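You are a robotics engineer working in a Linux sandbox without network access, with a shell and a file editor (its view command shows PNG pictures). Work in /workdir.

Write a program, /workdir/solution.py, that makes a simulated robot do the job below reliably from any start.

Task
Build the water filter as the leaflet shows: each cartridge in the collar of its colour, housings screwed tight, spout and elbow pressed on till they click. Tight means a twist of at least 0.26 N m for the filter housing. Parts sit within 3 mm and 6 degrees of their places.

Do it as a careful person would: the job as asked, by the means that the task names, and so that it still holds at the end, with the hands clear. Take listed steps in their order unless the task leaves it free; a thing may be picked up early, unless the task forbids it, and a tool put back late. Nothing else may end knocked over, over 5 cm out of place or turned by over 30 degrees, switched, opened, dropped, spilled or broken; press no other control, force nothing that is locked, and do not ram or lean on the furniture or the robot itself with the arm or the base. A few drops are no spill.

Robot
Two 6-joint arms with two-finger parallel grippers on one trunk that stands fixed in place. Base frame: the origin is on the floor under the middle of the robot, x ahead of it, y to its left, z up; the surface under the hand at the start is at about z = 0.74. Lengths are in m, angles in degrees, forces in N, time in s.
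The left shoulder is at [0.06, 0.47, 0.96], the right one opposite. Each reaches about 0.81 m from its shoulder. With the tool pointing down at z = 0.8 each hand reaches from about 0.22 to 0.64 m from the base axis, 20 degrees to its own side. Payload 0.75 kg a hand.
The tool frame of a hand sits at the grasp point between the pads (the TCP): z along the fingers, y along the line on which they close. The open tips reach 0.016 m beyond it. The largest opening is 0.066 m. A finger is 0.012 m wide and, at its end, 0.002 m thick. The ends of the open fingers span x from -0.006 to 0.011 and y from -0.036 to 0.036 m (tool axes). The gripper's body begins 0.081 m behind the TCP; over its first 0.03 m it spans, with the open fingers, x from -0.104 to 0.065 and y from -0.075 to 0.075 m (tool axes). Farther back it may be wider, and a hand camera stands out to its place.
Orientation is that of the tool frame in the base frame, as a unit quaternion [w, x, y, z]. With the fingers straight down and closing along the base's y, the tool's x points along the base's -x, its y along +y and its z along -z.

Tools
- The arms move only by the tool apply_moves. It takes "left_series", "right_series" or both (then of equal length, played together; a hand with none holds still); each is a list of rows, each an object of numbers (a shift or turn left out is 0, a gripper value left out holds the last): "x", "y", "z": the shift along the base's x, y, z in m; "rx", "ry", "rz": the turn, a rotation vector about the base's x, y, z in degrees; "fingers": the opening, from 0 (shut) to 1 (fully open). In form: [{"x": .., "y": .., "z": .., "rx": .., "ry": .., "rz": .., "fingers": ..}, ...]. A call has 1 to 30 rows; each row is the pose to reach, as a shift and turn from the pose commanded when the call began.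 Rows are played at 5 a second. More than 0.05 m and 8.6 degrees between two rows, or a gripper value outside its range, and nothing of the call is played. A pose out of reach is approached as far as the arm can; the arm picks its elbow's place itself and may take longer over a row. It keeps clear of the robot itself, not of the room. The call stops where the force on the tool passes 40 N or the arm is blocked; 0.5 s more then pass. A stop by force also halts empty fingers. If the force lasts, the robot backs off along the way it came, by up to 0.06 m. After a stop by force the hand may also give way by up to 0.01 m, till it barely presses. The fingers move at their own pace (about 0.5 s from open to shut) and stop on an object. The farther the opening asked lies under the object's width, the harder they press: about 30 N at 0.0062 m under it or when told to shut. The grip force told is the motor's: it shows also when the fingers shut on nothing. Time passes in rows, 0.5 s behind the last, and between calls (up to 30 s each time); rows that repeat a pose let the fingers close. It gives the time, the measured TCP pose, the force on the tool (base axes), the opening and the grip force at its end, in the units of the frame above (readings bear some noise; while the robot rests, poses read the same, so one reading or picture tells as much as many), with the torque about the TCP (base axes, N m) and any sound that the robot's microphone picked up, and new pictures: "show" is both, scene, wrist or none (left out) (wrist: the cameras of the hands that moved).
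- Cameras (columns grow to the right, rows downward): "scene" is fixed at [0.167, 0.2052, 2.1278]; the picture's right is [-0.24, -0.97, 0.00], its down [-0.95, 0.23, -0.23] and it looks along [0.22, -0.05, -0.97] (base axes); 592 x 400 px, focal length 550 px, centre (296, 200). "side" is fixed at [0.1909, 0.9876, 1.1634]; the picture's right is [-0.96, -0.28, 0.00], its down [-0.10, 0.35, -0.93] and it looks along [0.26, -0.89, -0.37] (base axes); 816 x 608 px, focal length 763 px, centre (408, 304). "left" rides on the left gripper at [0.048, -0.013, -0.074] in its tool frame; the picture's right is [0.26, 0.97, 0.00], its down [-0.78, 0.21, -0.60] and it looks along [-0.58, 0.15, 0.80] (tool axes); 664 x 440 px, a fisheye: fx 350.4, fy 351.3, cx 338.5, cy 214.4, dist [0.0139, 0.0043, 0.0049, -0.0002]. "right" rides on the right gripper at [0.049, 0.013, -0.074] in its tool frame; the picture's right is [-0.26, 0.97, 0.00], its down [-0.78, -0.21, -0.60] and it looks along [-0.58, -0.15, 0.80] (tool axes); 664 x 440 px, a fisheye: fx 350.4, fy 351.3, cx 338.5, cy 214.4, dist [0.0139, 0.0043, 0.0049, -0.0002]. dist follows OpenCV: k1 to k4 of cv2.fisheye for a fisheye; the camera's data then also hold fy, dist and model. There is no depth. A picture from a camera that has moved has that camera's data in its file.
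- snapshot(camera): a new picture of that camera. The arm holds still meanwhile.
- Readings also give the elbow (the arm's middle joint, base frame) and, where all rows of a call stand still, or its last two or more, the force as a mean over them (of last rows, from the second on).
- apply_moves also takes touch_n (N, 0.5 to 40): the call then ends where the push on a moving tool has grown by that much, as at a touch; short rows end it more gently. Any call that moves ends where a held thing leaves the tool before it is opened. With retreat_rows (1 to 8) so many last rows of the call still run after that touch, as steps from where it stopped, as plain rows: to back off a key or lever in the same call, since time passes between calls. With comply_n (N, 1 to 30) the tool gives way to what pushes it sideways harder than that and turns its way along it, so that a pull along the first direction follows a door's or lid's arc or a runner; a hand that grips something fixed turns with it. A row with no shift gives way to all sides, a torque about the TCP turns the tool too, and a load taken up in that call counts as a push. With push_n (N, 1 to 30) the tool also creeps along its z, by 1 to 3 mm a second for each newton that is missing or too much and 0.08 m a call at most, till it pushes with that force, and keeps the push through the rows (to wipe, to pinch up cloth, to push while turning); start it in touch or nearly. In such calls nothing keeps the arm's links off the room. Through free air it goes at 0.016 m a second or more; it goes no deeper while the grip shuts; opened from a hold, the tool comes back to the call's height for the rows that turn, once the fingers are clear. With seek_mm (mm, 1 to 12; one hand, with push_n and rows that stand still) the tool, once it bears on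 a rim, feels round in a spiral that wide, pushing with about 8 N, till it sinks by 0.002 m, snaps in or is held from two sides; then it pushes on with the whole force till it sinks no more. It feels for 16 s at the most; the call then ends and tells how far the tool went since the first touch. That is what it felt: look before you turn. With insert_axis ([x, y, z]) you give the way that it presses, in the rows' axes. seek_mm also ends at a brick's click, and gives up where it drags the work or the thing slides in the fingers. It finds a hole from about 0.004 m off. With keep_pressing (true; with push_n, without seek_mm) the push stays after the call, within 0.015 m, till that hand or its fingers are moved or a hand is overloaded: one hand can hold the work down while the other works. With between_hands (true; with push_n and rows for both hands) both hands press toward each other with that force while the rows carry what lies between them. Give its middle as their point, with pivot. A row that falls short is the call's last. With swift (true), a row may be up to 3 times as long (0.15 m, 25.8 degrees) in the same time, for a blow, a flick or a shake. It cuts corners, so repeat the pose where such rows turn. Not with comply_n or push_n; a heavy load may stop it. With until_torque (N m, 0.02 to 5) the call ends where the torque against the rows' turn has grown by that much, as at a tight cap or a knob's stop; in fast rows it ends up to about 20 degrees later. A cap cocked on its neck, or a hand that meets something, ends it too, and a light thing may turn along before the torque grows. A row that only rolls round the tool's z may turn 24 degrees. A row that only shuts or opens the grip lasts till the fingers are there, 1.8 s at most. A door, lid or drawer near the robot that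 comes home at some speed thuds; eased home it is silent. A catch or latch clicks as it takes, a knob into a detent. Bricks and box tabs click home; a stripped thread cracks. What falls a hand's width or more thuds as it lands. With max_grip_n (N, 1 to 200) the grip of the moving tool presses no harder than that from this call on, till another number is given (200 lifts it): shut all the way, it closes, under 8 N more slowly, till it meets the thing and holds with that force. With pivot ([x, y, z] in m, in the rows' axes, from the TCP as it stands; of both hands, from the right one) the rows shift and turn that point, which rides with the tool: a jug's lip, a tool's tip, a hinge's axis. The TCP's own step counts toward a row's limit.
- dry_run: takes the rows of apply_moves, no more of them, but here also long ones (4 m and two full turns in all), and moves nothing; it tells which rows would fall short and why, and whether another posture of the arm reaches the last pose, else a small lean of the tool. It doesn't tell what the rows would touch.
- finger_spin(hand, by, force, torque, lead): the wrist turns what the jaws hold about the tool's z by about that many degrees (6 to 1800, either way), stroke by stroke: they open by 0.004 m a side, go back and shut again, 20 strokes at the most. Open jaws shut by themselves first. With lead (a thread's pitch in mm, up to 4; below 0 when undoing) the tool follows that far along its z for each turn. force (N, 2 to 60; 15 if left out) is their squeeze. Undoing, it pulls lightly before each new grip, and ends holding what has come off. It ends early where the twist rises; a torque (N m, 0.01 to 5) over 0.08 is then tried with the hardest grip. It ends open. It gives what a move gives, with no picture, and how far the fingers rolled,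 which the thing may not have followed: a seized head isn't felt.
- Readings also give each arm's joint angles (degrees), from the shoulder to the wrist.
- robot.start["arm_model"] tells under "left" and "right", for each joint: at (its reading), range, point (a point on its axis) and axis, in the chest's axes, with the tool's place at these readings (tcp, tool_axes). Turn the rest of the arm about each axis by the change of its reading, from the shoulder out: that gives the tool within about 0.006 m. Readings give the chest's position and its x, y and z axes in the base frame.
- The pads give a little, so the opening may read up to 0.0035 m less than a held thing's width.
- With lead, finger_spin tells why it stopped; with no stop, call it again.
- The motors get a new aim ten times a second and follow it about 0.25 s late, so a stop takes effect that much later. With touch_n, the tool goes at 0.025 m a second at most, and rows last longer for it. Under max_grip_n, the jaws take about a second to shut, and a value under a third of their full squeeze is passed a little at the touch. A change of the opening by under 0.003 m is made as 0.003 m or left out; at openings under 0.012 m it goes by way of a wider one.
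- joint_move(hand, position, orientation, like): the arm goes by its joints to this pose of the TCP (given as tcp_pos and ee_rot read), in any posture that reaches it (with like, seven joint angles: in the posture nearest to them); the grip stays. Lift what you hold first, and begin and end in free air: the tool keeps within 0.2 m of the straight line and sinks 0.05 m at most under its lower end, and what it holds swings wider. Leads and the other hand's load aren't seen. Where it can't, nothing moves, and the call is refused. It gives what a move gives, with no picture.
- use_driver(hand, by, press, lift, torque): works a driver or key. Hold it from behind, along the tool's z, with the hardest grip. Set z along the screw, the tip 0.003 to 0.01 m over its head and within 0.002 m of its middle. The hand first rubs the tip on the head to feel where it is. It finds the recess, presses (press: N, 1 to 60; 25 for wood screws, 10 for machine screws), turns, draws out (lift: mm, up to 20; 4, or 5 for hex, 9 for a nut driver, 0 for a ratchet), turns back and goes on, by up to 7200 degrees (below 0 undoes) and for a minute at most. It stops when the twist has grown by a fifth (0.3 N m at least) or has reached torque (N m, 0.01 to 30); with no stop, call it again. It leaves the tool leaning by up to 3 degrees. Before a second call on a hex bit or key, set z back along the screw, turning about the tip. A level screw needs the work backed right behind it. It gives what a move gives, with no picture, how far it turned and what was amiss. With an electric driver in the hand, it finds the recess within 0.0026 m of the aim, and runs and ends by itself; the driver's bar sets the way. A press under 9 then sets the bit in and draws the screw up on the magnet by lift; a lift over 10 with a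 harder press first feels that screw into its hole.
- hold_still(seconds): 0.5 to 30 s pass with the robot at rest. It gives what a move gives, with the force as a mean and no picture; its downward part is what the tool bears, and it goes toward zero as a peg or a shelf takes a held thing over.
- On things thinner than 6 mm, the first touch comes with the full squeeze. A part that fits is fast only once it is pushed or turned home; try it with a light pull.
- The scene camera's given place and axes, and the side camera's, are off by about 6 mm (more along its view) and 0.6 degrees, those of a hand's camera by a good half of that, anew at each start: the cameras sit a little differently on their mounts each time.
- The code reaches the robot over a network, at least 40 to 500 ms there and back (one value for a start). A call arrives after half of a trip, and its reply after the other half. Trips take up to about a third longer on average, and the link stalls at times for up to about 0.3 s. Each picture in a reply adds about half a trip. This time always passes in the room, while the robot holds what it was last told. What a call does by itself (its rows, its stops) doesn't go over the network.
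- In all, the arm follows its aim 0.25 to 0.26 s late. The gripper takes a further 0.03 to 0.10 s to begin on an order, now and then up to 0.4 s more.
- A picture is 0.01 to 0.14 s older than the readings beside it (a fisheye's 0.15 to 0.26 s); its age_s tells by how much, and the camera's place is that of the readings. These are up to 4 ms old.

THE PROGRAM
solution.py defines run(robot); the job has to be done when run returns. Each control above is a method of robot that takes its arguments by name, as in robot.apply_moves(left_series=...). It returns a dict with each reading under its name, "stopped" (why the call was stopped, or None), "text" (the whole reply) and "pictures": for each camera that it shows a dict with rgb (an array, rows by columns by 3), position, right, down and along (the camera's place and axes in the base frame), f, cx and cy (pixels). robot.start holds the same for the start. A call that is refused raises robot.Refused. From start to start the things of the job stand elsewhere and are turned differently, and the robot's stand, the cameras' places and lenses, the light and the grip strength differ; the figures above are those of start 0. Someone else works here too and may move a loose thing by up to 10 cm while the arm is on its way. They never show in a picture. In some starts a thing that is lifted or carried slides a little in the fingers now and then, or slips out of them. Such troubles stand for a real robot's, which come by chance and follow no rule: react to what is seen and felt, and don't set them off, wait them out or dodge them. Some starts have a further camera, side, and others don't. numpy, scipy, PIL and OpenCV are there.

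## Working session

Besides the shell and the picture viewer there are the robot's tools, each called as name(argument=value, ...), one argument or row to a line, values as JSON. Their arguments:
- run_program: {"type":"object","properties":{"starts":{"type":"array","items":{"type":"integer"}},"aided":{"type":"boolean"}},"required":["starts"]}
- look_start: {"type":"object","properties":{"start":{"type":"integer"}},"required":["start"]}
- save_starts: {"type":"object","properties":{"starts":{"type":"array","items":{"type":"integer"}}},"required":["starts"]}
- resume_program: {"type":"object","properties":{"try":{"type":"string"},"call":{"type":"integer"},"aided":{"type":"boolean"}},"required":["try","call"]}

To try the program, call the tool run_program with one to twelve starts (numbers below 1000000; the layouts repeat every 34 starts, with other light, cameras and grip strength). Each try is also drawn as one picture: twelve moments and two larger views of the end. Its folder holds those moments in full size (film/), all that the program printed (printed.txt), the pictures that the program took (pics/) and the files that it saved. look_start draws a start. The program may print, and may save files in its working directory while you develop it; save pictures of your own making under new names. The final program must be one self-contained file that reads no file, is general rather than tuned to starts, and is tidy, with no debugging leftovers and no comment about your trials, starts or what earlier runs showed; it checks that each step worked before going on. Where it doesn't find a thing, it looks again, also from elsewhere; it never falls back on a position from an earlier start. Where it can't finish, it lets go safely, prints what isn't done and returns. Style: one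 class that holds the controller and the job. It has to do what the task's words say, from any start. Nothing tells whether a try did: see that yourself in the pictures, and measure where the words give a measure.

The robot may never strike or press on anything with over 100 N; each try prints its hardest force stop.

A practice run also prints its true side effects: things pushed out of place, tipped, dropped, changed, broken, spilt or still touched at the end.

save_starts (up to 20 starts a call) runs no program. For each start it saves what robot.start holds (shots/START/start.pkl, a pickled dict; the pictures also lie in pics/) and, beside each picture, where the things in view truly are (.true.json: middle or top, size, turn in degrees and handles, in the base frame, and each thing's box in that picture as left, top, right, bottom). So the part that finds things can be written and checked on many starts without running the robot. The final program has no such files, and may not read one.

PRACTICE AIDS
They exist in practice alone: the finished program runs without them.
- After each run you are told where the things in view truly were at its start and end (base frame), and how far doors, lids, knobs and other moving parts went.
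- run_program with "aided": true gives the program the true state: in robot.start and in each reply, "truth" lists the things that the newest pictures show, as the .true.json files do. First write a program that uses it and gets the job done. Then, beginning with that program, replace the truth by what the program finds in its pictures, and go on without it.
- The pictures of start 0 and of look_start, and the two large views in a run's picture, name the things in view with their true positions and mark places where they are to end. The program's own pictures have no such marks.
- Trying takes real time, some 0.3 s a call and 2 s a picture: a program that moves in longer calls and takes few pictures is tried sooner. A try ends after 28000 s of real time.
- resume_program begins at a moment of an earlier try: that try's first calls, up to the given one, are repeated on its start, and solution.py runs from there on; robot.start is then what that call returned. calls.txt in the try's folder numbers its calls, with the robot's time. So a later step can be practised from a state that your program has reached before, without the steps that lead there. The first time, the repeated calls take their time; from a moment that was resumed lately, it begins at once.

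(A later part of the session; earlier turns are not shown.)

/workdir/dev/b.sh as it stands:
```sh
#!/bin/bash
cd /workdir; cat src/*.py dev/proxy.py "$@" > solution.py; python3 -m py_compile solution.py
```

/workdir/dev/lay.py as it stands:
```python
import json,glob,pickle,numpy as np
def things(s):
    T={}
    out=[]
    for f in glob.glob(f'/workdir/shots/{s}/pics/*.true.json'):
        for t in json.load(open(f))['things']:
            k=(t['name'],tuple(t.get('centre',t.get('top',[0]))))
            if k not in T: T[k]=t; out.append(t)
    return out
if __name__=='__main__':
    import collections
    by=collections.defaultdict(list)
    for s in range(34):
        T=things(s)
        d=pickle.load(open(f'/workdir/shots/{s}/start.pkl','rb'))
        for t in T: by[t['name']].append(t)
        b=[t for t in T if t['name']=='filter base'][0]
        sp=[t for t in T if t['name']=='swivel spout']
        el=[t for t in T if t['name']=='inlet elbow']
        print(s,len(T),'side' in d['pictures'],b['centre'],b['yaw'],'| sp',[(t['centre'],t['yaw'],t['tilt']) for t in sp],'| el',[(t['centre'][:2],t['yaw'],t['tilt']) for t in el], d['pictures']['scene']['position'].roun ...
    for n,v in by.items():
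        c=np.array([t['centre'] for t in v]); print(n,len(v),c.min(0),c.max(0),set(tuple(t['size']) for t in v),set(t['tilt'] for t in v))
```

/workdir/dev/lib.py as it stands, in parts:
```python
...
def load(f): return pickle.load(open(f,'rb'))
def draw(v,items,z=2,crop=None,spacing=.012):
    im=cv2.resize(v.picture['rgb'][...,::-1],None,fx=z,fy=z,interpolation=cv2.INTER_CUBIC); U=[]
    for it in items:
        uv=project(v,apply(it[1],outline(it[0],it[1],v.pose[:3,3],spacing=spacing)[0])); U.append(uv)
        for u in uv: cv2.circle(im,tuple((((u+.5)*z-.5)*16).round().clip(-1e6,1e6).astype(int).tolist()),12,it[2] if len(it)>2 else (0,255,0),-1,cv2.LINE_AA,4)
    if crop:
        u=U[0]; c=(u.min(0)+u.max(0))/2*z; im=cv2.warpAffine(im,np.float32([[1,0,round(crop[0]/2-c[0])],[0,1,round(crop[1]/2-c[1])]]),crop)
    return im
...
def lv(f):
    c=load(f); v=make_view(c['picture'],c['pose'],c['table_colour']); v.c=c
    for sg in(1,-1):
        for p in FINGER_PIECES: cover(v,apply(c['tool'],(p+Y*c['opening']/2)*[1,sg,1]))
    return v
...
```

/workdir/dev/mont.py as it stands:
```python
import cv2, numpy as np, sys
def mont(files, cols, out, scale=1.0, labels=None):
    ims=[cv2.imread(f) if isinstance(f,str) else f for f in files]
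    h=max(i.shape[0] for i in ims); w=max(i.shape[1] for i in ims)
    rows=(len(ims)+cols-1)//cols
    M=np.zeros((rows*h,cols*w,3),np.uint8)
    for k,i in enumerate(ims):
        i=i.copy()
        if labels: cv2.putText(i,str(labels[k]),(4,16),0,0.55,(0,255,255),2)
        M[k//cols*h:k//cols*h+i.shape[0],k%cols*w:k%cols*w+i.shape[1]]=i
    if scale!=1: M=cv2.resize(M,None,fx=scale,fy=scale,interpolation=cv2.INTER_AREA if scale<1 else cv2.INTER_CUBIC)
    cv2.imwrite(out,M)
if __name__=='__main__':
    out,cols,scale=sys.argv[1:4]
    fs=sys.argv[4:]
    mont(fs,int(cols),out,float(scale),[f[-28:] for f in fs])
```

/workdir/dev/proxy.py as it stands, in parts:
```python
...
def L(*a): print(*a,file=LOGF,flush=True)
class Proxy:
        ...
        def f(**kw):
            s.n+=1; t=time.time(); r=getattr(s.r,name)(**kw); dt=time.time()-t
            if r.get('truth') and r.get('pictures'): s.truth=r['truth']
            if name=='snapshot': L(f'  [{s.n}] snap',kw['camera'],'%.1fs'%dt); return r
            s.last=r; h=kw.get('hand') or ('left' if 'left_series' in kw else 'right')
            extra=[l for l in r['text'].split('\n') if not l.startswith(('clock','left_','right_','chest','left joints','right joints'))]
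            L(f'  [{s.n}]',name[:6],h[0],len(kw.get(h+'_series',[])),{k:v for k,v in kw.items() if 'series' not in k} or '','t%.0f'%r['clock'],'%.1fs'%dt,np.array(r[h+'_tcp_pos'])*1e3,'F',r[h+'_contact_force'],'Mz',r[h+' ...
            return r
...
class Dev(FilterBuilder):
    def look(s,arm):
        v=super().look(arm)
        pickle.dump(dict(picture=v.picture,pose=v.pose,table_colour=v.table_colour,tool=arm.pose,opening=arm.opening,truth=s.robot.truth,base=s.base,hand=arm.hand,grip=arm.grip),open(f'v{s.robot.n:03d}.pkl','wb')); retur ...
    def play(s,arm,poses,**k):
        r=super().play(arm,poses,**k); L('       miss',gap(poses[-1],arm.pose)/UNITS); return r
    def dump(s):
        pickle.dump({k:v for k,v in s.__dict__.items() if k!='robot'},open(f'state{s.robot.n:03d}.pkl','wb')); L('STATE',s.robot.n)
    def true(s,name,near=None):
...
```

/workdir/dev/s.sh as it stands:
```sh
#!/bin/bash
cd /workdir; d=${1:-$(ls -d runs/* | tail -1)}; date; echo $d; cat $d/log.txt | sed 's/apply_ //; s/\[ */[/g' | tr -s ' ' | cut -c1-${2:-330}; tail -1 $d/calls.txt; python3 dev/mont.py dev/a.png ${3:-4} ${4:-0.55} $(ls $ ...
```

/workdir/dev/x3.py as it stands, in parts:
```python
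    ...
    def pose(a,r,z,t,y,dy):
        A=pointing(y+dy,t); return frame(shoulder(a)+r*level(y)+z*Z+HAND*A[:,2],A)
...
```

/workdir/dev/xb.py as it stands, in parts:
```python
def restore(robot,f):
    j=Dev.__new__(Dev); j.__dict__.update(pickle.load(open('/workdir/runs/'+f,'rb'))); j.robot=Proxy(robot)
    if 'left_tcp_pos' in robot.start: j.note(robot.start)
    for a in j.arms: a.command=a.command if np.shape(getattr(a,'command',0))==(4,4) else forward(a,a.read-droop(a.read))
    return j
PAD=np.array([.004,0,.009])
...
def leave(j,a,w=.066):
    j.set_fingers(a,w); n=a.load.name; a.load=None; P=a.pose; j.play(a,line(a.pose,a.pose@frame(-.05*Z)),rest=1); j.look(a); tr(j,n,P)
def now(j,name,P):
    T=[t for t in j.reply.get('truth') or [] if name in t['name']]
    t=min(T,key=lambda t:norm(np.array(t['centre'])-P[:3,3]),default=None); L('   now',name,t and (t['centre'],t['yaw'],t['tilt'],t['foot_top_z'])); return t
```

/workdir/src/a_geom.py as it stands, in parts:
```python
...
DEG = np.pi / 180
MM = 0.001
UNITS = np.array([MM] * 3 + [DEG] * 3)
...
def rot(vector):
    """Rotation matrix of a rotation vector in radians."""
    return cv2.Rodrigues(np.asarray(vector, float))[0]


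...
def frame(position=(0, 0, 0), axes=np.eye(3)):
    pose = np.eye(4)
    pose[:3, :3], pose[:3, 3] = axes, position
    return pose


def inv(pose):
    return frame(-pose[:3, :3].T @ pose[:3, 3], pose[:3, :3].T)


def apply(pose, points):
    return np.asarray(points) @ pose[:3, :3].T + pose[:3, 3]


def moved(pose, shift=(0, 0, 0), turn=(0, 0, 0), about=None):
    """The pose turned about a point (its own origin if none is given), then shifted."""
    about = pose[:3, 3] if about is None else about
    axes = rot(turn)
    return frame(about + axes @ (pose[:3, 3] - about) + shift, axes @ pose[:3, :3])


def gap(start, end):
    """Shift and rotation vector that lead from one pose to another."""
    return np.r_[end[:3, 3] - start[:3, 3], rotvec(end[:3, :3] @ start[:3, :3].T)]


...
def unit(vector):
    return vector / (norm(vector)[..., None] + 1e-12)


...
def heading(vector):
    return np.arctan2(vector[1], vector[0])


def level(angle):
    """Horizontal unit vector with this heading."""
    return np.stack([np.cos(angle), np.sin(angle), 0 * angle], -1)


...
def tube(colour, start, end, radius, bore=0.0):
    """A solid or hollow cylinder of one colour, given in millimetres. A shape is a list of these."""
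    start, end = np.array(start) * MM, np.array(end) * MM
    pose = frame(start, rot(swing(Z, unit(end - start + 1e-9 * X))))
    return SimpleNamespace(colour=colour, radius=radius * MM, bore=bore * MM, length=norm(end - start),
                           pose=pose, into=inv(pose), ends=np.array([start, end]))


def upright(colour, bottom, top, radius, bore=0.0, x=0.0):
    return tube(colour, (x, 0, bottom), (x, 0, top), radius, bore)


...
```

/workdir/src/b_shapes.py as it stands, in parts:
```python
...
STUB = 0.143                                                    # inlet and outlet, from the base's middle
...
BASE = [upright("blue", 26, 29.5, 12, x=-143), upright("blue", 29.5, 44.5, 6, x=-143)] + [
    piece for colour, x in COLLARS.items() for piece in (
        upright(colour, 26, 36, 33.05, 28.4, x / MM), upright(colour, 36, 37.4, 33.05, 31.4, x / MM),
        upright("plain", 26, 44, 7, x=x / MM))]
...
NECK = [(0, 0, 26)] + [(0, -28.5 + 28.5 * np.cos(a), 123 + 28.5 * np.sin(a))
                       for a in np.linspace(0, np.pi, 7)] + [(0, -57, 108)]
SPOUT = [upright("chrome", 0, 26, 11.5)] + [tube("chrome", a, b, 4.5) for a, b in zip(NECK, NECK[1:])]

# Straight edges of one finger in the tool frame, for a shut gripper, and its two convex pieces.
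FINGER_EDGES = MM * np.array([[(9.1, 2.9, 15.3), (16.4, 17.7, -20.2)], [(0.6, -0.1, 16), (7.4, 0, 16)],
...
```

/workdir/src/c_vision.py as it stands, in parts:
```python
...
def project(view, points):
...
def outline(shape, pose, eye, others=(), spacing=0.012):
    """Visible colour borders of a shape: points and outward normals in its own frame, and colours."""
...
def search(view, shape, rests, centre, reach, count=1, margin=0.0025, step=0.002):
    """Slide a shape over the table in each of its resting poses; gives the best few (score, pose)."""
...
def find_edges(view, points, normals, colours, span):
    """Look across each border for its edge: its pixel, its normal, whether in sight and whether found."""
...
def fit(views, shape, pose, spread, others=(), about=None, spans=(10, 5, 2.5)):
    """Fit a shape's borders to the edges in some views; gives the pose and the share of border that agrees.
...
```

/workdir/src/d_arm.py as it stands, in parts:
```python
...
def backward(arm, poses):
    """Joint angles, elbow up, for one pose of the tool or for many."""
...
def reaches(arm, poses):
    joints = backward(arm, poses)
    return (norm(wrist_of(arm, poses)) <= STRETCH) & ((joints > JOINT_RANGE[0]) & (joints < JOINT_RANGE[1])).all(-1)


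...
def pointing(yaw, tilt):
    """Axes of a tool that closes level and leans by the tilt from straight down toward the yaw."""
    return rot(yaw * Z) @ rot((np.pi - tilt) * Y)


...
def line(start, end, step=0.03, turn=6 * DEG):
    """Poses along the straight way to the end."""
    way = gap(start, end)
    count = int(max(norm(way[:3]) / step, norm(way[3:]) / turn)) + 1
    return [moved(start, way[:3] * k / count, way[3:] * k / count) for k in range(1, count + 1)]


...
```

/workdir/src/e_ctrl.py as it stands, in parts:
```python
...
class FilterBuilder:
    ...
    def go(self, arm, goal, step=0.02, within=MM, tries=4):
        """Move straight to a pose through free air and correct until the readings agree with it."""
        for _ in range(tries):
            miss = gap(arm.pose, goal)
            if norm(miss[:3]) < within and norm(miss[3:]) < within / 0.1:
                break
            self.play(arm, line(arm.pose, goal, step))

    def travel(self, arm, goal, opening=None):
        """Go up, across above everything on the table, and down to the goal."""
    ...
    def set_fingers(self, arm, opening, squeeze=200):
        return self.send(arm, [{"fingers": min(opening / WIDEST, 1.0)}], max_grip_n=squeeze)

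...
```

View /workdir/dev/a.png

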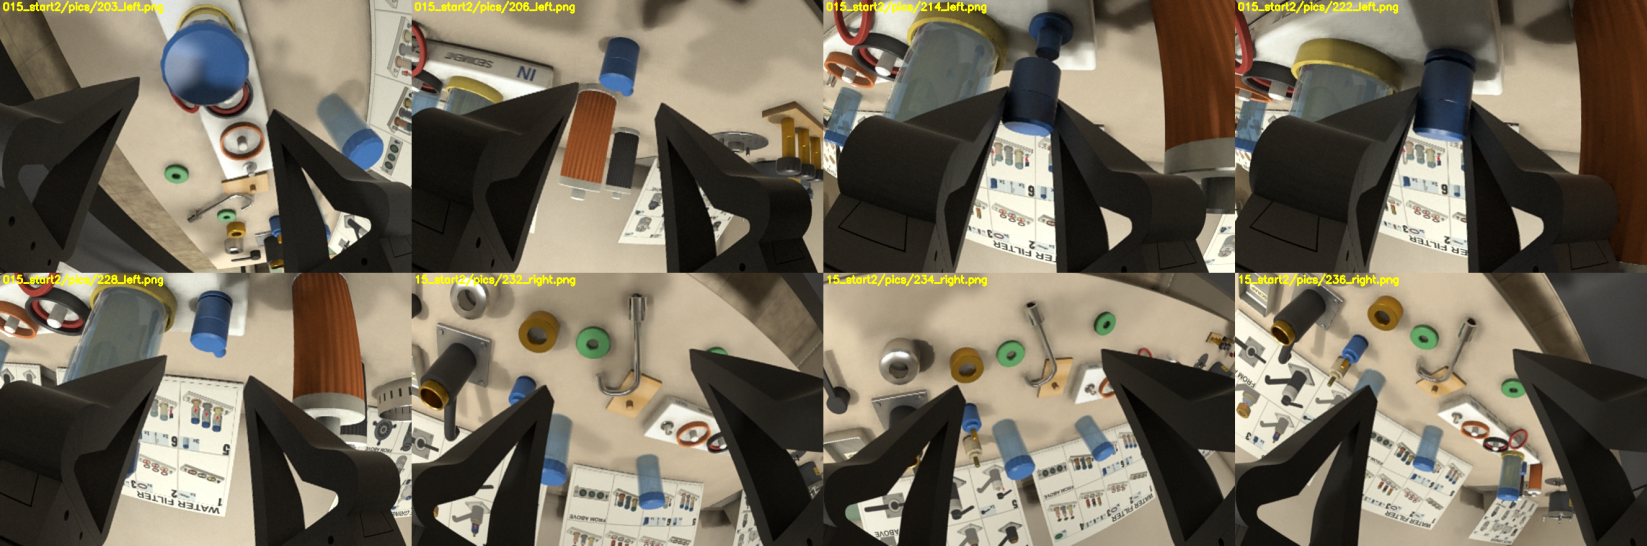

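```bash
cd /workdir; cat dev/tune.py; cat > dev/t19.py <<'E'
exec(open('/workdir/dev/lib.py').read())
V=[lv(f'runs/015_start2/v0{k}.pkl') for k in (29,31,33)]
turns=lambda T,n:[frame(axes=rot(a*Z))@T for a in np.arange(n)*2*np.pi/n]
SP=[r for f in(-1,1) for r in turns(frame([0,0,.011],rot(f*90*DEG*Y))@frame([0,.015,-.08]),72)]
ims=[]
for v in V:
    t0=time.time(); f=search(v,SPOUT,SP,np.array([.381,-.178,.74]),.05,2,margin=.006); print([round(x[0],2) for x in f],time.time()-t0)
    P,su=fit([v],SPOUT,f[0][1],[5,5,4,4,4,5],about=apply(f[0][1],[0,0,.08]),spans=(5,5,2.5)); print(su,P[:3,3]/MM,P[:3,2],P[:3,1])
    ims+=[draw(v,[(SPOUT,P)],3,(600,600),spacing=1),draw(v,[(SPOUT,P)],3,(600,600))]
mont(ims[::2]+ims[1::2],3,'dev/a.png')
E
python3 dev/t19.py
```

```text
from scipy.spatial import cKDTree
def tune(mk,p,obs,its=4,prior=3):
    p=np.array(p,float)
    for it in range(its):
        H=np.eye(len(p))*prior; g=np.zeros(len(p)); sup=[]; off=[]; fits=[]
        for v,T,col,spread in obs:
            S=mk(p,col); T2,s=fit([v],S,T,spread,spans=(8,5,3)); sup.append(s); fits.append(T2)
            if s<.25: continue
            o=gap(T,T2)/UNITS; off.append(o)
            P,N,C=outline(S,T2,v.pose[:3,3]); e,n,_,ok=find_edges(v,apply(T2,P),N@T2[:3,:3].T,C,4); e,n=e[ok],n[ok]
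            def res(x):
                TT=moved(T2,x[-6:-3]*MM,x[-3:]*DEG); P,N,CC=outline(mk(p+x[:-6],col),TT,v.pose[:3,3],spacing=.003); u=project(v,apply(TT,P)); return ((u[cKDTree(u).query(e)[1]]-e)*n).sum(1)
            r=res(np.zeros(len(p)+6)); J=np.array([(res(d*.1)-res(-d*.1))/.2 for d in np.eye(len(p)+6)]).T; w=1/(1+(r/1.)**2)*(abs(J).max(1)<8)*60/len(r)
            A,Bm=J[:,-6:],J[:,:-6]; pr=1/(np.array(spread)+1e-3)**2; K=np.linalg.inv(A.T*w@A+np.diag(pr)); AB=A.T*w@Bm
            H+=Bm.T*w@Bm-AB.T@K@AB; g+=Bm.T*w@r-AB.T@K@(A.T*w@r+pr*o)
        p-=np.linalg.solve(H,g); print(p,np.mean(sup),np.mean(off,0),np.std(off,0))
    return p,fits
[0.79] 0.7189922332763672
0.7122302158273381 [ 311.76 -187.57  730.68] [0.87 0.49 0.09] [-0.49  0.87 -0.05]
[0.71, 0.46] 0.7133474349975586
0.6692307692307692 [ 305.86 -191.56  744.56] [0.87 0.5  0.04] [-0.5   0.87  0.02]
[0.64] 0.6013221740722656
0.7603305785123967 [ 308.07 -193.48  747.75] [0.86 0.52 0.01] [-0.52  0.86 -0.05]
```

View /workdir/dev/a.png

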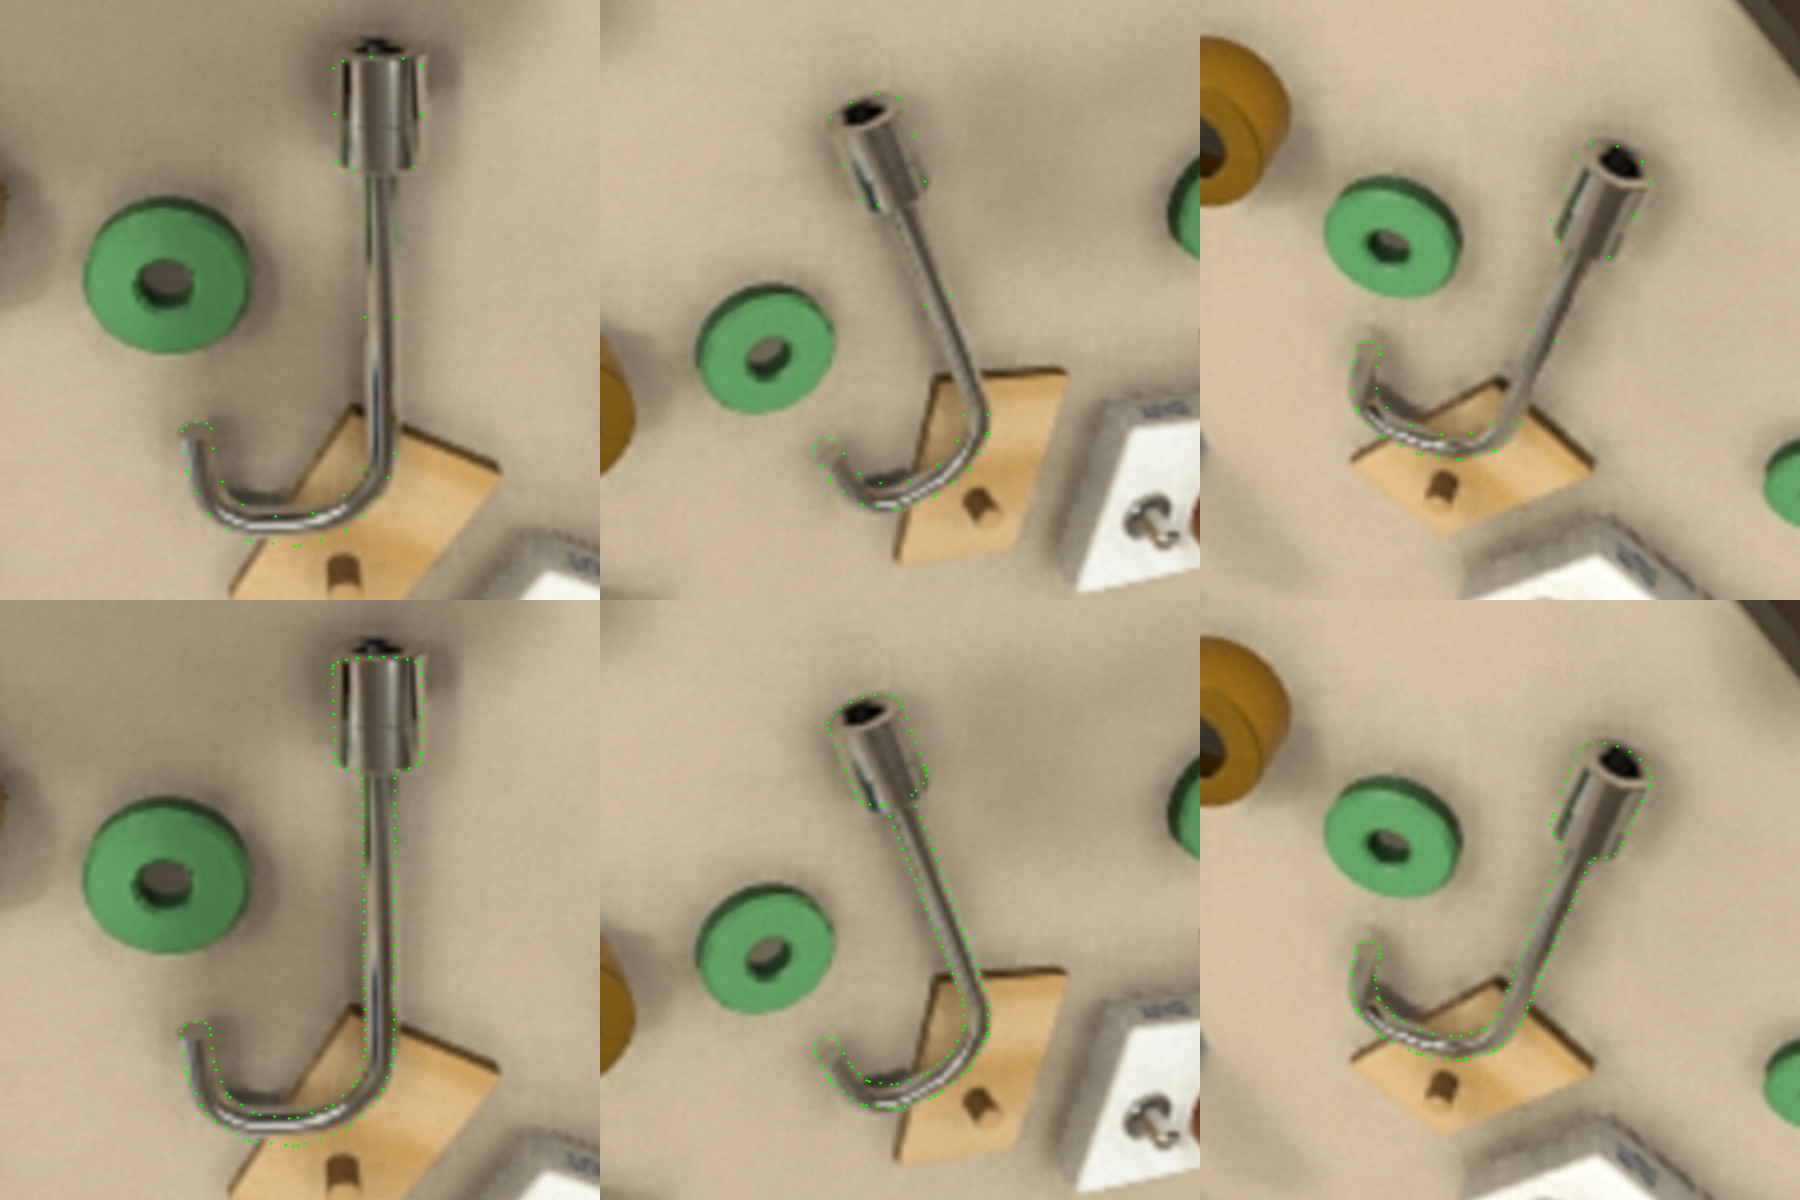

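```bash
cd /workdir; cat > dev/t20.py <<'E'
exec(open('/workdir/dev/lib.py').read())
V=[lv(f'runs/015_start2/v0{k}.pkl') for k in (29,31,33)]
turns=lambda T,n:[frame(axes=rot(a*Z))@T for a in np.arange(n)*2*np.pi/n]
SP=[r for f in(-1,1) for r in turns(frame([0,0,.011],rot(f*90*DEG*Y))@frame([0,.015,-.08]),72)]
A=[[(382,50),(379,168),(381,455),(377,480),(360,505),(335,517),(300,523),(260,522),(232,518),(210,497),(198,470),(195,437)],
[(262,112),(299,198),(378,412),(380,435),(366,462),(340,485),(300,502),(278,503),(252,488),(232,462),(222,445)],
[(417,160),(382,250),(315,405),(298,432),(270,444),(230,440),(190,425),(168,408),(161,385),(166,350)]]
for v,a in zip(V,A):
    f=search(v,SPOUT,SP,np.array([.381,-.178,.74]),.05,2,margin=.006)
    P,su=fit([v],SPOUT,f[0][1],[5,5,4,4,4,5],about=apply(f[0][1],[0,0,.08]),spans=(5,5,2.5))
    u=project(v,apply(P,outline(SPOUT,P,v.pose[:3,3],spacing=1)[0])); c=(u.min(0)+u.max(0))/2*3
    px=(np.array(a)-np.round(300-c)+.5)/3-.5
    W=np.array([least_squares(lambda x:project(v,np.r_[x,.752])-p,[.38,-.18]).x for p in px])
    e=unit(W[2]-W[0]); print(W[0],heading(e)/DEG); print(np.round(np.c_[(W-W[0])@[-e[1],e[0]],(W-W[0])@e]/MM,1).tolist())
E
python3 dev/t20.py
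```

```text
[ 0.3  -0.19] 29.64325421385341
[[0.0, 0.0], [-0.9, 31.5], [0.0, 125.7], [-1.2, 135.7], [-6.5, 145.8], [-14.6, 150.3], [-25.9, 152.0], [-38.7, 150.5], [-47.4, 148.1], [-53.5, 138.6], [-56.1, 127.3], [-55.6, 114.5]]
[ 0.3 -0.2] 30.17009044183445
[[0.0, 0.0], [0.8, 32.8], [0.0, 132.2], [-2.4, 143.6], [-11.3, 152.9], [-24.2, 157.1], [-41.0, 154.2], [-48.7, 148.6], [-54.7, 134.5], [-56.5, 117.8], [-56.7, 108.1]]
[ 0.3 -0.2] 31.06704337324717
[[0.0, 0.0], [0.8, 36.2], [0.0, 115.5], [-2.0, 133.4], [-10.3, 145.9], [-25.5, 151.7], [-42.1, 150.9], [-52.0, 145.2], [-56.5, 133.3], [-57.4, 113.5]]
```

```bash
cd /workdir; cat > dev/t21.py <<'E'
exec(open('/workdir/dev/lib.py').read())
from scipy.spatial import cKDTree
V=[lv(f'runs/015_start2/v0{k}.pkl') for k in (29,31,33)]
def mk(p):
    N=[(0,0,p[0]),(0,0,p[3])]+[(0,p[k],p[k+1]) for k in range(4,len(p),2)]
    return [upright('chrome',0,p[0],p[1])]+[tube('chrome',a,b,p[2]) for a,b in zip(N,N[1:])]
p=np.array([31,11.4,4.4,131,-7,146,-22,151.5,-40,151,-51,144,-56.5,130,-56.5,112.])
e=level(30*DEG); P=frame([.303,-.195,.7515],np.c_[np.cross(np.cross(Z,e),e),np.cross(Z,e),e])
for it in range(5):
    S=mk(p); P,su=fit(V,S,P,[5,5,2,3,3,5],spans=(5,5,2.5)); print(su,P[:3,3]/MM,P[:3,2],P[:3,1])
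    E=[]
    for v in V:
        Q,N,C=outline(S,P,v.pose[:3,3],spacing=.005); e,n,_,ok=find_edges(v,apply(P,Q),N@P[:3,:3].T,C,2.5); E.append((e[ok],n[ok]))
    def res(x):
        T=moved(P,x[-6:-3]*MM,x[-3:]*DEG); S=mk(p+x[:-6]); o=[x*.7]
        for v,(e,n) in zip(V,E):
            u=project(v,apply(T,outline(S,T,v.pose[:3,3],spacing=.003)[0])); o.append(((u[cKDTree(u).query(e)[1]]-e)*n).sum(1))
        return np.concatenate(o)
    x=np.zeros(len(p)+6); r=res(x); J=np.array([(res(d*.2)-res(-d*.2))/.4 for d in np.eye(len(x))]).T; w=1/(1+r**2)*(abs(J).max(1)<8)
    x=-np.linalg.solve(J.T*w@J,J.T*w@r); p+=x[:-6]; P=moved(P,x[-6:-3]*MM,x[-3:]*DEG); print(p)
mont([draw(v,[(mk(p),P)],3,(600,600)) for v in V],3,'dev/a.png'); pickle.dump(P,open('dev/spout2.pkl','wb'))
E
python3 dev/t21.py
```

```text
0.7562814070351759 [ 303.24 -194.3   748.6 ] [0.87 0.5  0.01] [-0.5   0.87 -0.03]
[ 30.12  10.98   4.11 132.29  -6.81 145.68 -21.65 152.   -39.94 150.57 -50.82 143.73 -56.14 129.78 -56.19 110.98]
0.7964824120603015 [ 303.2  -194.84  750.04] [0.86 0.5  0.01] [-0.5   0.86 -0.04]
[ 29.82  10.58   3.94 132.87  -6.64 144.85 -21.56 152.38 -39.86 149.56 -50.66 143.02 -55.71 130.31 -56.03 110.1 ]
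0.8115577889447236 [ 302.76 -195.41  751.52] [0.86 0.5  0.  ] [-0.5   0.86 -0.05]
[ 29.79  10.29   3.82 133.12  -6.81 144.12 -21.34 152.61 -39.08 149.   -50.44 143.01 -55.64 130.33 -55.86 109.64]
0.8049382716049382 [ 302.42 -195.89  752.67] [0.86 0.5  0.  ] [-0.5   0.86 -0.04]
[ 29.67  10.15   3.72 133.54  -7.04 144.09 -21.48 153.06 -38.82 148.34 -50.41 143.01 -55.75 130.36 -55.89 109.29]
0.7980295566502463 [ 302.32 -196.    753.26] [0.86 0.51 0.  ] [-0.5   0.86 -0.04]
[ 29.62  10.06   3.63 133.39  -7.38 143.93 -21.92 153.04 -38.5  147.59 -50.31 142.75 -55.72 130.28 -55.83 108.82]
```

View /workdir/dev/a.png

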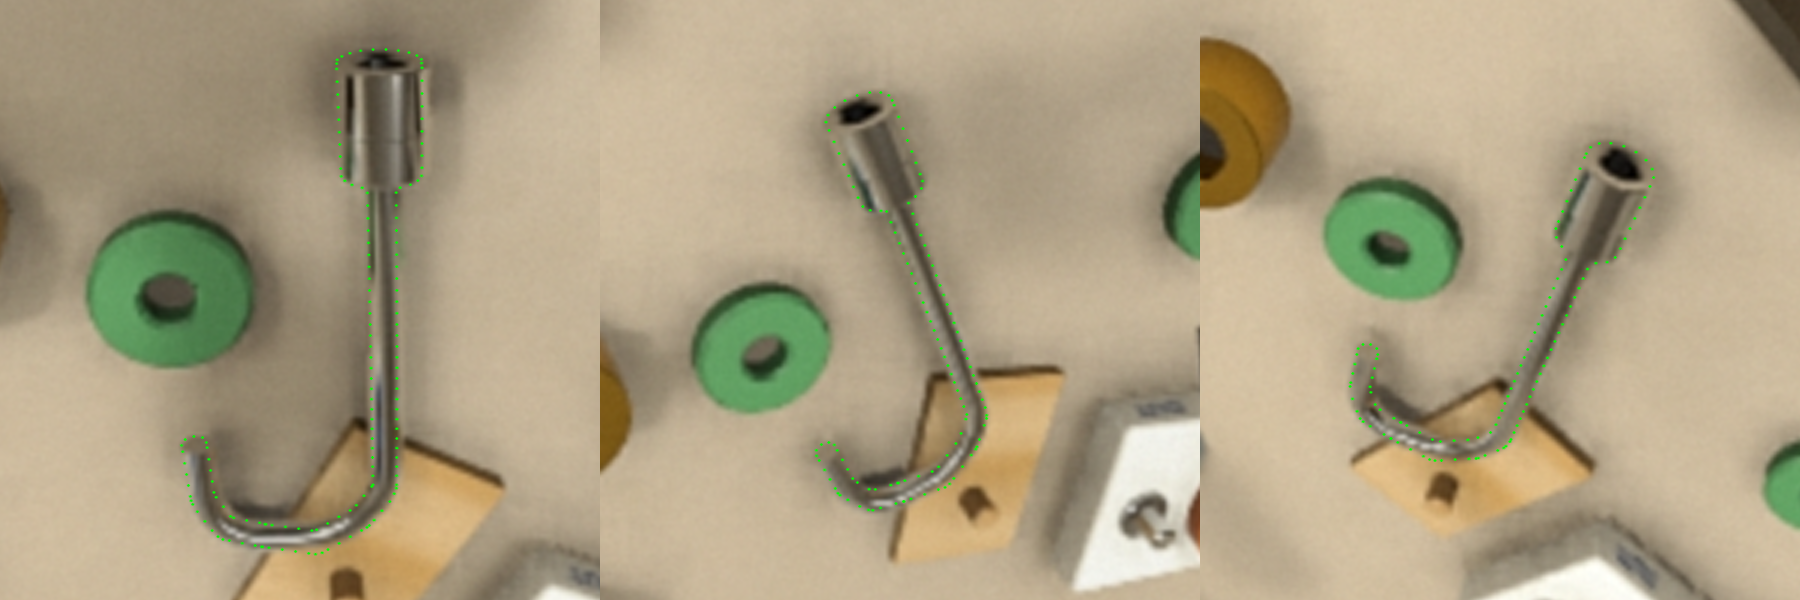

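```bash
cd /workdir; python3 - <<'E'
s=open('src/b_shapes.py').read()
i=s.index('NECK ='); k=s.index('# Straight edges')
s=s[:i]+'''NECK = [(0, 0, 30), (0, 0, 132), (0, -7, 145), (0, -22, 151.5), (0, -40, 150), (0, -50.5, 143), (0, -56, 130),
        (0, -56, 110)]
SPOUT = [upright("chrome", 0, 30, 10.8)] + [tube("chrome", a, b, 4) for a, b in zip(NECK, NECK[1:])]

'''+s[k:]
open('src/b_shapes.py','w').write(s)
s=open('dev/proxy.py').read()
s=s.replace("r=super().play(arm,poses,**k); L(","r=super().play(arm,poses,**k)\n        if r and not k.get('free',True): pickle.dump((arm.hand,backward(arm,arm.command),arm.read,s.reply[arm.hand+'_contact_force'],s.reply[arm.hand+'_moment']),open('k.pkl','ab'))\n        L(")
open('dev/proxy.py','w').write(s)
E
cat > dev/x2.py <<'E'
def run(robot):
    j=restore(robot,'015_start2/state033.pkl'); _,a=j.arms; P=pickle.load(open('/workdir/dev/spout2.pkl','rb')); B=moved(j.B,[.001,-.001,0])
    def G(P):
        A=P[:3,:3]@rot(90*DEG*Y)@rot(40*DEG*Y); return frame(apply(P,[0,0,.085])-A@[.004,0,.012],A)
    L(backward(a,G(P))/DEG,reaches(a,G(P)))
    j.travel(a,moved(G(P),.05*Z),.035); v=j.look(a); P,su=fit([v],SPOUT,P,[3,3,.5,1,1,2],spans=(5,5,2.5)); L('fit',su,P[:3,3]/MM)
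    j.go(a,G(P),tries=2); j.set_fingers(a,0); a.load=SimpleNamespace(shape=SPOUT,pose=P,name='swivel spout'); a.grip=inv(a.pose)@P; now(j,'swivel',P)
    at=lambda z,y: B@frame([STUB,0,z],rot(y*DEG*Z))@inv(a.grip)
    L(backward(a,at(.06,110))/DEG,reaches(a,at(.06,110)))
    j.travel(a,at(.06,110))
    def hand():
        v=j.look(a); Q,su=fit([v],SPOUT,a.pose@a.grip,[2,2,2,3,3,3],about=apply(a.pose,PAD),spans=(5,5,5,2.5)); L('inhand',su,gap(a.grip,inv(a.pose)@Q)/UNITS,'at',Q[:3,3]/MM,Q[:2,2]/DEG,'centre',apply(Q,[0,-.025,.078])/MM); now(j,'swivel',Q)
        B2,s2=fit([v],BASE,B,[2,2,2,.3,.3,.3],others=[(SPOUT,Q)]); L('base',s2,gap(B,B2)/UNITS); return inv(a.pose)@Q,su
    g,su=hand()
    if su>.5: a.grip=g
    j.dump()
    j.play(a,line(a.pose,at(.049,110),.005)); hand()
    j.play(a,line(a.pose,at(.031,110),.004),free=False); now(j,'swivel',P); j.dump()
    j.set_fingers(a,.035); now(j,'swivel',P); a.load=None
    j.play(a,line(a.pose,a.pose@frame(-.06*Z))); now(j,'swivel',P); v=j.look(a)
    S=B@frame([STUB,0,.031],rot(110*DEG*Z)); Q,su=fit([v],SPOUT,S,[1,1,1,3,3,5],spans=(5,5,5,2.5)); L('stands',su,gap(S,Q)/UNITS)
    for y in (70,):
        A=pointing(y*DEG,50*DEG); T=frame(apply(Q,[0,0,.115])-A@PAD,A); L(reaches(a,T),backward(a,T)/DEG)
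    j.play(a,line(a.pose,T@frame(-.06*Z))); j.look(a); j.go(a,T,tries=2); j.set_fingers(a,0); now(j,'swivel',P); a.grip=inv(a.pose)@Q
    j.play(a,[at(.031,110-7*k) for k in range(11)],free=False); now(j,'swivel',P); j.dump()
    for z in (.026,.021,.016,.011,.006):
        ok=j.play(a,[at(z,40)],free=False); now(j,'swivel',P)
        if 'heard' in j.reply['text'] or not ok: break
    L(j.reply['text'],list(j.reply))
    j.play(a,[at(.03,40)],free=False); now(j,'swivel',P)
    for k in range(1,5):
        j.play(a,[at(.03,40-5*k)],free=False); now(j,'swivel',P)
    a.load=SimpleNamespace(name='swivel'); leave(j,a,.035); now(j,'filter base',P)
E
dev/b.sh dev/xb.py dev/x2.py
```

```text
(no output)
```

resume_program(
  try="015_start2",
  call=190,
  aided=true,
)

```text
start 2: the program ran to its end; ended at 478 s after 32 calls; force stops 2, the hardest at 43 N; side effects: none; picture: runs/016_start2/film.png
truly, at the start (base frame, m): filter base middle [0.459, 0.104, 0.763], turned -88.0 degrees; housing seal middle [0.341, 0.406, 0.743], turned -105.0 degrees; sediment cartridge middle [0.568, 0.318, 0.795], turned 88.0 degrees; centring ring middle [0.343, 0.137, 0.746], turned -102.0 degrees; housing seal middle [0.324, 0.237, 0.743], turned -84.0 degrees; carbon cartridge middle [0.551, 0.399, 0.795], turned -113.0 degrees; centring ring middle [0.329, -0.042, 0.746], turned 153.0 degrees; housing seal middle [0.289, 0.325, 0.743], turned -88.0 degrees; resin cartridge middle [0.436, 0.317, 0.795], turned -106.0 degrees; centring ring middle [0.384, -0.214, 0.746], turned -116.0 degrees; filter housing middle [0.576, 0.214, 0.798], turned -114.0 degrees; filter housing middle [0.619, 0.019, 0.798], turned -121.0 degrees; filter housing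 middle [0.571, -0.21, 0.798], turned 109.0 degrees; inlet elbow middle [0.355, 0.314, 0.755], turned -53.0 degrees; swivel spout middle [0.381, -0.178, 0.752], turned 77.0 degrees; knurled clamp nut middle [0.393, -0.285, 0.753], turned -90.0 degrees
truly, at the end (base frame, m): filter base middle [0.46, 0.102, 0.763], turned -88.0 degrees; housing seal middle [0.457, 0.184, 0.769], turned -126.0 degrees; sediment cartridge middle [0.457, 0.184, 0.821], turned 69.0 degrees; housing seal middle [0.459, 0.101, 0.769], turned -85.0 degrees; carbon cartridge middle [0.551, 0.399, 0.795], turned -113.0 degrees; centring ring middle [0.329, -0.042, 0.746], turned 153.0 degrees; housing seal middle [0.404, 0.114, 0.761], turned -81.0 degrees; resin cartridge middle [0.445, 0.316, 0.795], turned -108.0 degrees; centring ring middle [0.384, -0.214, 0.746], turned -116.0 degrees; filter housing middle [0.457, 0.183, 0.83], turned -27.0 degrees; filter housing middle [0.619, 0.019, 0.798], turned -121.0 degrees; filter housing middle [0.571, -0.21, 0.798], turned 109.0 degrees; inlet elbow middle [0.462, 0.246, 0.786], turned -76.0 degrees; swivel spout middle [0.552, -0.08, 0.762], turned 152.0 degrees; spout holder middle [0.448, -0.118, 0.751], turned -90.0 degrees; knurled clamp nut middle [0.393, -0.285, 0.753], turned -90.0 degrees
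```

```bash
cd /workdir; dev/s.sh "" 400 3 0.8 | grep -v '^left_\|^right_\|^chest'
```

```text
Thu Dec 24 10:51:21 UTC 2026
runs/016_start2
[42.3 79.9 -60.3 6. 110. 13. ] False
 [1] r 26 t430 7.1s [384.8 -148.2 813.3] F [1.1, 1.2, 3.1] Mz -0.09 w35.1/0 stops so far: 2, the hardest at 43 N
 miss [1. 1. 0.3 0.1 -0.5 0.2]
 [2] snap right 2.1s
fit 0.8237704918032787 [302.6 -195.6 752.8]
 [3] r 4 t432 2.8s [384.5 -149.8 764.8] F [-13.9, -12.1, 9.3] Mz -0.08 w35.1/0 stops so far: 2, the hardest at 43 N
 miss [-0.2 -0.7 4.8 0.1 -0.3 -0. ]
 [4] r 2 t433 3.6s [384.8 -149.8 764.6] F [-13.3, -10.1, 7.6] Mz -0.06 w35.1/0 right hand out of reach, approached as far as the arm can: row 1 (row 1: joint 2 at its end (1 is at the shoulder); short by 0.004 m and 1.0 degrees) stops so far: 2, the hardest at 43 N
 miss [0.1 -0.7 4.7 0.1 -0.5 -0.1]
 [5] r 1 {'max_grip_n': 200} t435 4.6s [384.9 -149.7 764.5] F [-16.3, -14.5, 9.3] Mz 0.03 w8.4/33 stops so far: 2, the hardest at 43 N
 now swivel ([0.381, -0.178, 0.752], 69.0, 89, [0.739, 0.765])
[55.5 40.4 -5.9 -69.5 27.3 90.5] True
 [6] r 23 t437 5.8s [385.4 -149.9 890.2] F [1.5, 1.7, -5.6] Mz 0.04 w8.4/33 right hand out of reach, approached as far as the arm can: row 5 (row 5: joint 5 at its end (1 is at the shoulder); short by 0.012 m and 0.0 degrees) stops so far: 2, the hardest at 43 N
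 miss [-69. -102. -7.8 -42. 80.4 3.2]
 [7] snap right 2.2s
inhand 0.6728971962616822 [0. -1.6 2.5 4.7 -0. 2. ] at [301.9 -197. 875.5] [49. 29.7] centre [381.4 -177.7 878.1]
 now swivel ([0.382, -0.178, 0.878], 54.0, 89, [0.864, 0.891])
base 0.0 [0. 0. 0. 0. 0. 0.]
STATE 7
 [8] r 26 t444 10.8s [460.8 -56.6 897.5] F [1.4, 1.4, 2.5] Mz -0.06 w8.4/33 stops so far: 2, the hardest at 43 N
 miss [1.8 0.2 13. 1.5 -1.3 0.3]
 [9] snap right 2.9s
inhand 0.7142857142857143 [2.2 0.5 -8.4 2.5 5.4 2.5] at [460.2 -41.3 806. ] [3.9 0.6] centre [473.6 -64.2 883.5]
 now swivel ([0.475, -0.064, 0.882], 31.0, 4, [0.802, 0.961])
base 0.0 [0. 0. 0. 0. 0. 0.]
 [10] r 9 t447 5.9s [462.3 -55. 879.8] F [-5.4, -7.6, 5.5] Mz 0.08 w8.4/33 stops so far: 2, the hardest at 43 N
 miss [3.1 1.9 13.1 1. -1. -0.2]
 now swivel ([0.476, -0.062, 0.864], 31.0, 3, [0.785, 0.943])
STATE 10
 [11] r 1 {'max_grip_n': 200} t449 4.0s [461.5 -54.9 875.8] F [-2.6, -4.2, 2.6] Mz 0.11 w35.5/0 stops so far: 2, the hardest at 43 N
 now swivel ([0.494, -0.074, 0.856], 32.0, 17, [0.77, 0.942])
 [12] r 3 t450 2.8s [420. -75.8 919.2] F [5.7, 7.0, -4.5] Mz 0.06 w35.5/0 stops so far: 2, the hardest at 43 N
 miss [0.5 0.8 6.7 0.4 -0.3 0.2]
 now swivel ([0.552, -0.08, 0.762], 152.0, 104, [0.732, 0.793])
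 [13] snap right 2.0s
stands 0.48520710059171596 [0.3 -1. 0.2 0.4 -2.2 1.7]
True [38.8 40.4 -6. 68.1 25.3 -87.2]
 [14] r 9 t453 2.2s [431.8 -83.1 926.9] F [5.2, 7.5, -4.8] Mz -0.07 w35.5/0 right hand out of reach, approached as far as the arm can: row 4 (row 4: the arm can't take that pose from this posture; short by 0.008 m and 4.0 degrees) stops so far: 2, the hardest at 43 N
 miss [-17.4 14.1 -5.3 2.3 -0.6 -25.6]
 [15] snap right 2.3s
 [16] r 6 t455 2.4s [431.2 -82.3 927. ] F [2.0, 2.8, -1.8] Mz -0.07 w35.5/0 right hand out of reach, approached as far as the arm can: row 1 (row 1: the arm can't take that pose from this posture; short by 0.011 m and 5.0 degrees) stops so far: 2, the hardest at 43 N
 miss [-33.5 -28.4 33.5 2.6 -0.4 -24.6]
 [17] r 6 t456 1.4s [431. -82. 927.1] F [0.4, 1.4, -0.9] Mz -0.08 w35.5/0 right hand out of reach, approached as far as the arm can: row 1 (row 1: the arm can't take that pose from this posture; short by 0.011 m and 5.0 degrees) stops so far: 2, the hardest at 43 N
 miss [-33.8 -28.1 33.6 2.5 -0.7 -24.1]
 [18] r 1 {'max_grip_n': 200} t458 1.5s [431.2 -82. 927.4] F [0.2, 1.8, -0.8] Mz -0.1 w0.0/24 stops so far: 2, the hardest at 43 N
 now swivel ([0.552, -0.08, 0.762], 152.0, 104, [0.732, 0.793])
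 [19] r 12 t459 1.1s [431.3 -82.1 927.5] F [-1.7, -1.4, 1.1] Mz -0.09 w0.0/24 right hand out of reach, approached as far as the arm can: row 1 (row 1: the arm can't take that pose from this posture; short by 0.009 m and 2.0 degrees) stops so far: 2, the hardest at 43 N
 miss [1.8 -55.8 -1.3 -1. -2.2 71.7]
 now swivel ([0.552, -0.08, 0.762], 152.0, 104, [0.732, 0.793])
STATE 19
 [20] r 10 t462 2.9s [428.9 -23.7 928.8] F [-6.7, -16.0, -1.1] Mz 0.11 w0.0/23 stops so far: 2, the hardest at 43 N
 miss [3.5 1.9 7.4 -0.4 -0.9 -0.2]
 now swivel ([0.552, -0.08, 0.762], 152.0, 104, [0.732, 0.793])
 [21] r 2 t463 1.2s [428.9 -23.2 928.3] F [6.8, 13.6, -0.4] Mz 0.02 w0.0/24 stops so far: 2, the hardest at 43 N
 miss [3.5 2.4 11.9 -0. -1. -0.2]
 now swivel ([0.552, -0.08, 0.762], 152.0, 104, [0.732, 0.793])
 [22] r 2 t464 1.1s [428.6 -23.2 924.9] F [4.7, 13.0, 0.3] Mz 0.01 w0.0/23 stops so far: 2, the hardest at 43 N
 miss [3.2 2.4 13.5 0.1 -1. -0.2]
 now swivel ([0.552, -0.08, 0.762], 152.0, 104, [0.732, 0.793])
 [23] r 2 t466 1.6s [427.9 -24.7 912.5] F [1.6, 2.8, 3.4] Mz -0.02 w0.0/24 stops so far: 2, the hardest at 43 N
 miss [2.5 1.1 6. -0.2 -0.7 -0.3]
 now swivel ([0.552, -0.08, 0.762], 152.0, 104, [0.732, 0.793])
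 [24] r 2 t467 1.9s [427.8 -24.8 911.4] F [3.7, 7.0, -1.1] Mz 0.05 w0.0/23 stops so far: 2, the hardest at 43 N
 miss [2.4 0.9 9.9 -0.2 -0.7 -0.4]
 now swivel ([0.552, -0.08, 0.762], 152.0, 104, [0.732, 0.793])
clock: 467.1
right joints allow a turn about the tool's z of: [60.0, -280.0]
stops so far: 2, the hardest at 43 N ['stopped', 'text', 'clock', 'left_tcp_pos', 'left_ee_rot', 'left_contact_force', 'left_moment', 'left_grip_width', 'left_grip_force', 'left_joint angles', 'left_elbow', 'right_tcp_pos', 'right_ee_rot', 'right_contact_force', 'right_moment', 'right_grip_width', 'right_grip_force', 'right_joint angles', 'right_elbow', "right joints allow a turn about the tool's 
 [25] r 2 t468 1.8s [426.7 -26. 928.1] F [-0.2, -0.2, -4.6] Mz 0.06 w0.0/23 stops so far: 2, the hardest at 43 N
 miss [1.4 -0.5 2.6 -1.2 -0.3 -0.2]
 now swivel ([0.552, -0.08, 0.762], 152.0, 104, [0.732, 0.793])
 [26] r 2 t470 1.5s [430.1 -19. 933. ] F [-8.8, -20.0, -1.5] Mz -0.01 w0.0/23 stops so far: 2, the hardest at 43 N
 miss [2.6 2.4 7.6 -0.1 -0.9 -0.7]
 now swivel ([0.552, -0.08, 0.762], 152.0, 104, [0.732, 0.793])
 [27] r 2 t471 1.6s [432. -17. 931.1] F [-4.8, -7.2, 0.7] Mz 0.11 w0.0/24 stops so far: 2, the hardest at 43 N
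 miss [2. 0.3 5.6 -0.6 -0.3 0.4]
 now swivel ([0.552, -0.08, 0.762], 152.0, 104, [0.732, 0.793])
 [28] r 2 t472 1.2s [432.1 -17. 931.1] F [-3.1, -8.3, 0.5] Mz 0.1 w0.0/23 right hand out of reach, approached as far as the arm can: row 1 (row 1: the arm is stretched; short by 0.008 m and 5.0 degrees) stops so far: 2, the hardest at 43 N
 miss [-0.5 -2.8 5.6 -0.6 -0.2 5.4]
 now swivel ([0.552, -0.08, 0.762], 152.0, 104, [0.732, 0.793])
 [29] r 3 t474 1.3s [423.6 -39.4 923.7] F [-2.8, -6.7, 1.0] Mz -0.04 w0.0/23 stops so far: 2, the hardest at 43 N
 miss [-11.6 -28.4 -2.2 0.6 -0.6 -0.8]
 now swivel ([0.552, -0.08, 0.762], 152.0, 104, [0.732, 0.793])
 [30] r 1 {'max_grip_n': 200} t475 1.2s [423.4 -39.3 924. ] F [-2.8, -4.4, 0.9] Mz 0.03 w35.1/0 stops so far: 2, the hardest at 43 N
 [31] r 3 t477 1.4s [388.9 -30.1 954.8] F [3.6, 8.7, -3.3] Mz 0.18 w35.1/0 stops so far: 2, the hardest at 43 N
 miss [-6.9 -17.9 -1. 0.4 -0.3 0. ]
 [32] snap right 2.1s
 truth ('swivel spout', [0.552, -0.08, 0.762], 152.0, 104, [0.023, 0.073, 0.156])
 now filter base ([0.46, 0.102, 0.763], -88.0, 0, [0.74, 0.786])
222 477.3 s snapshot
```

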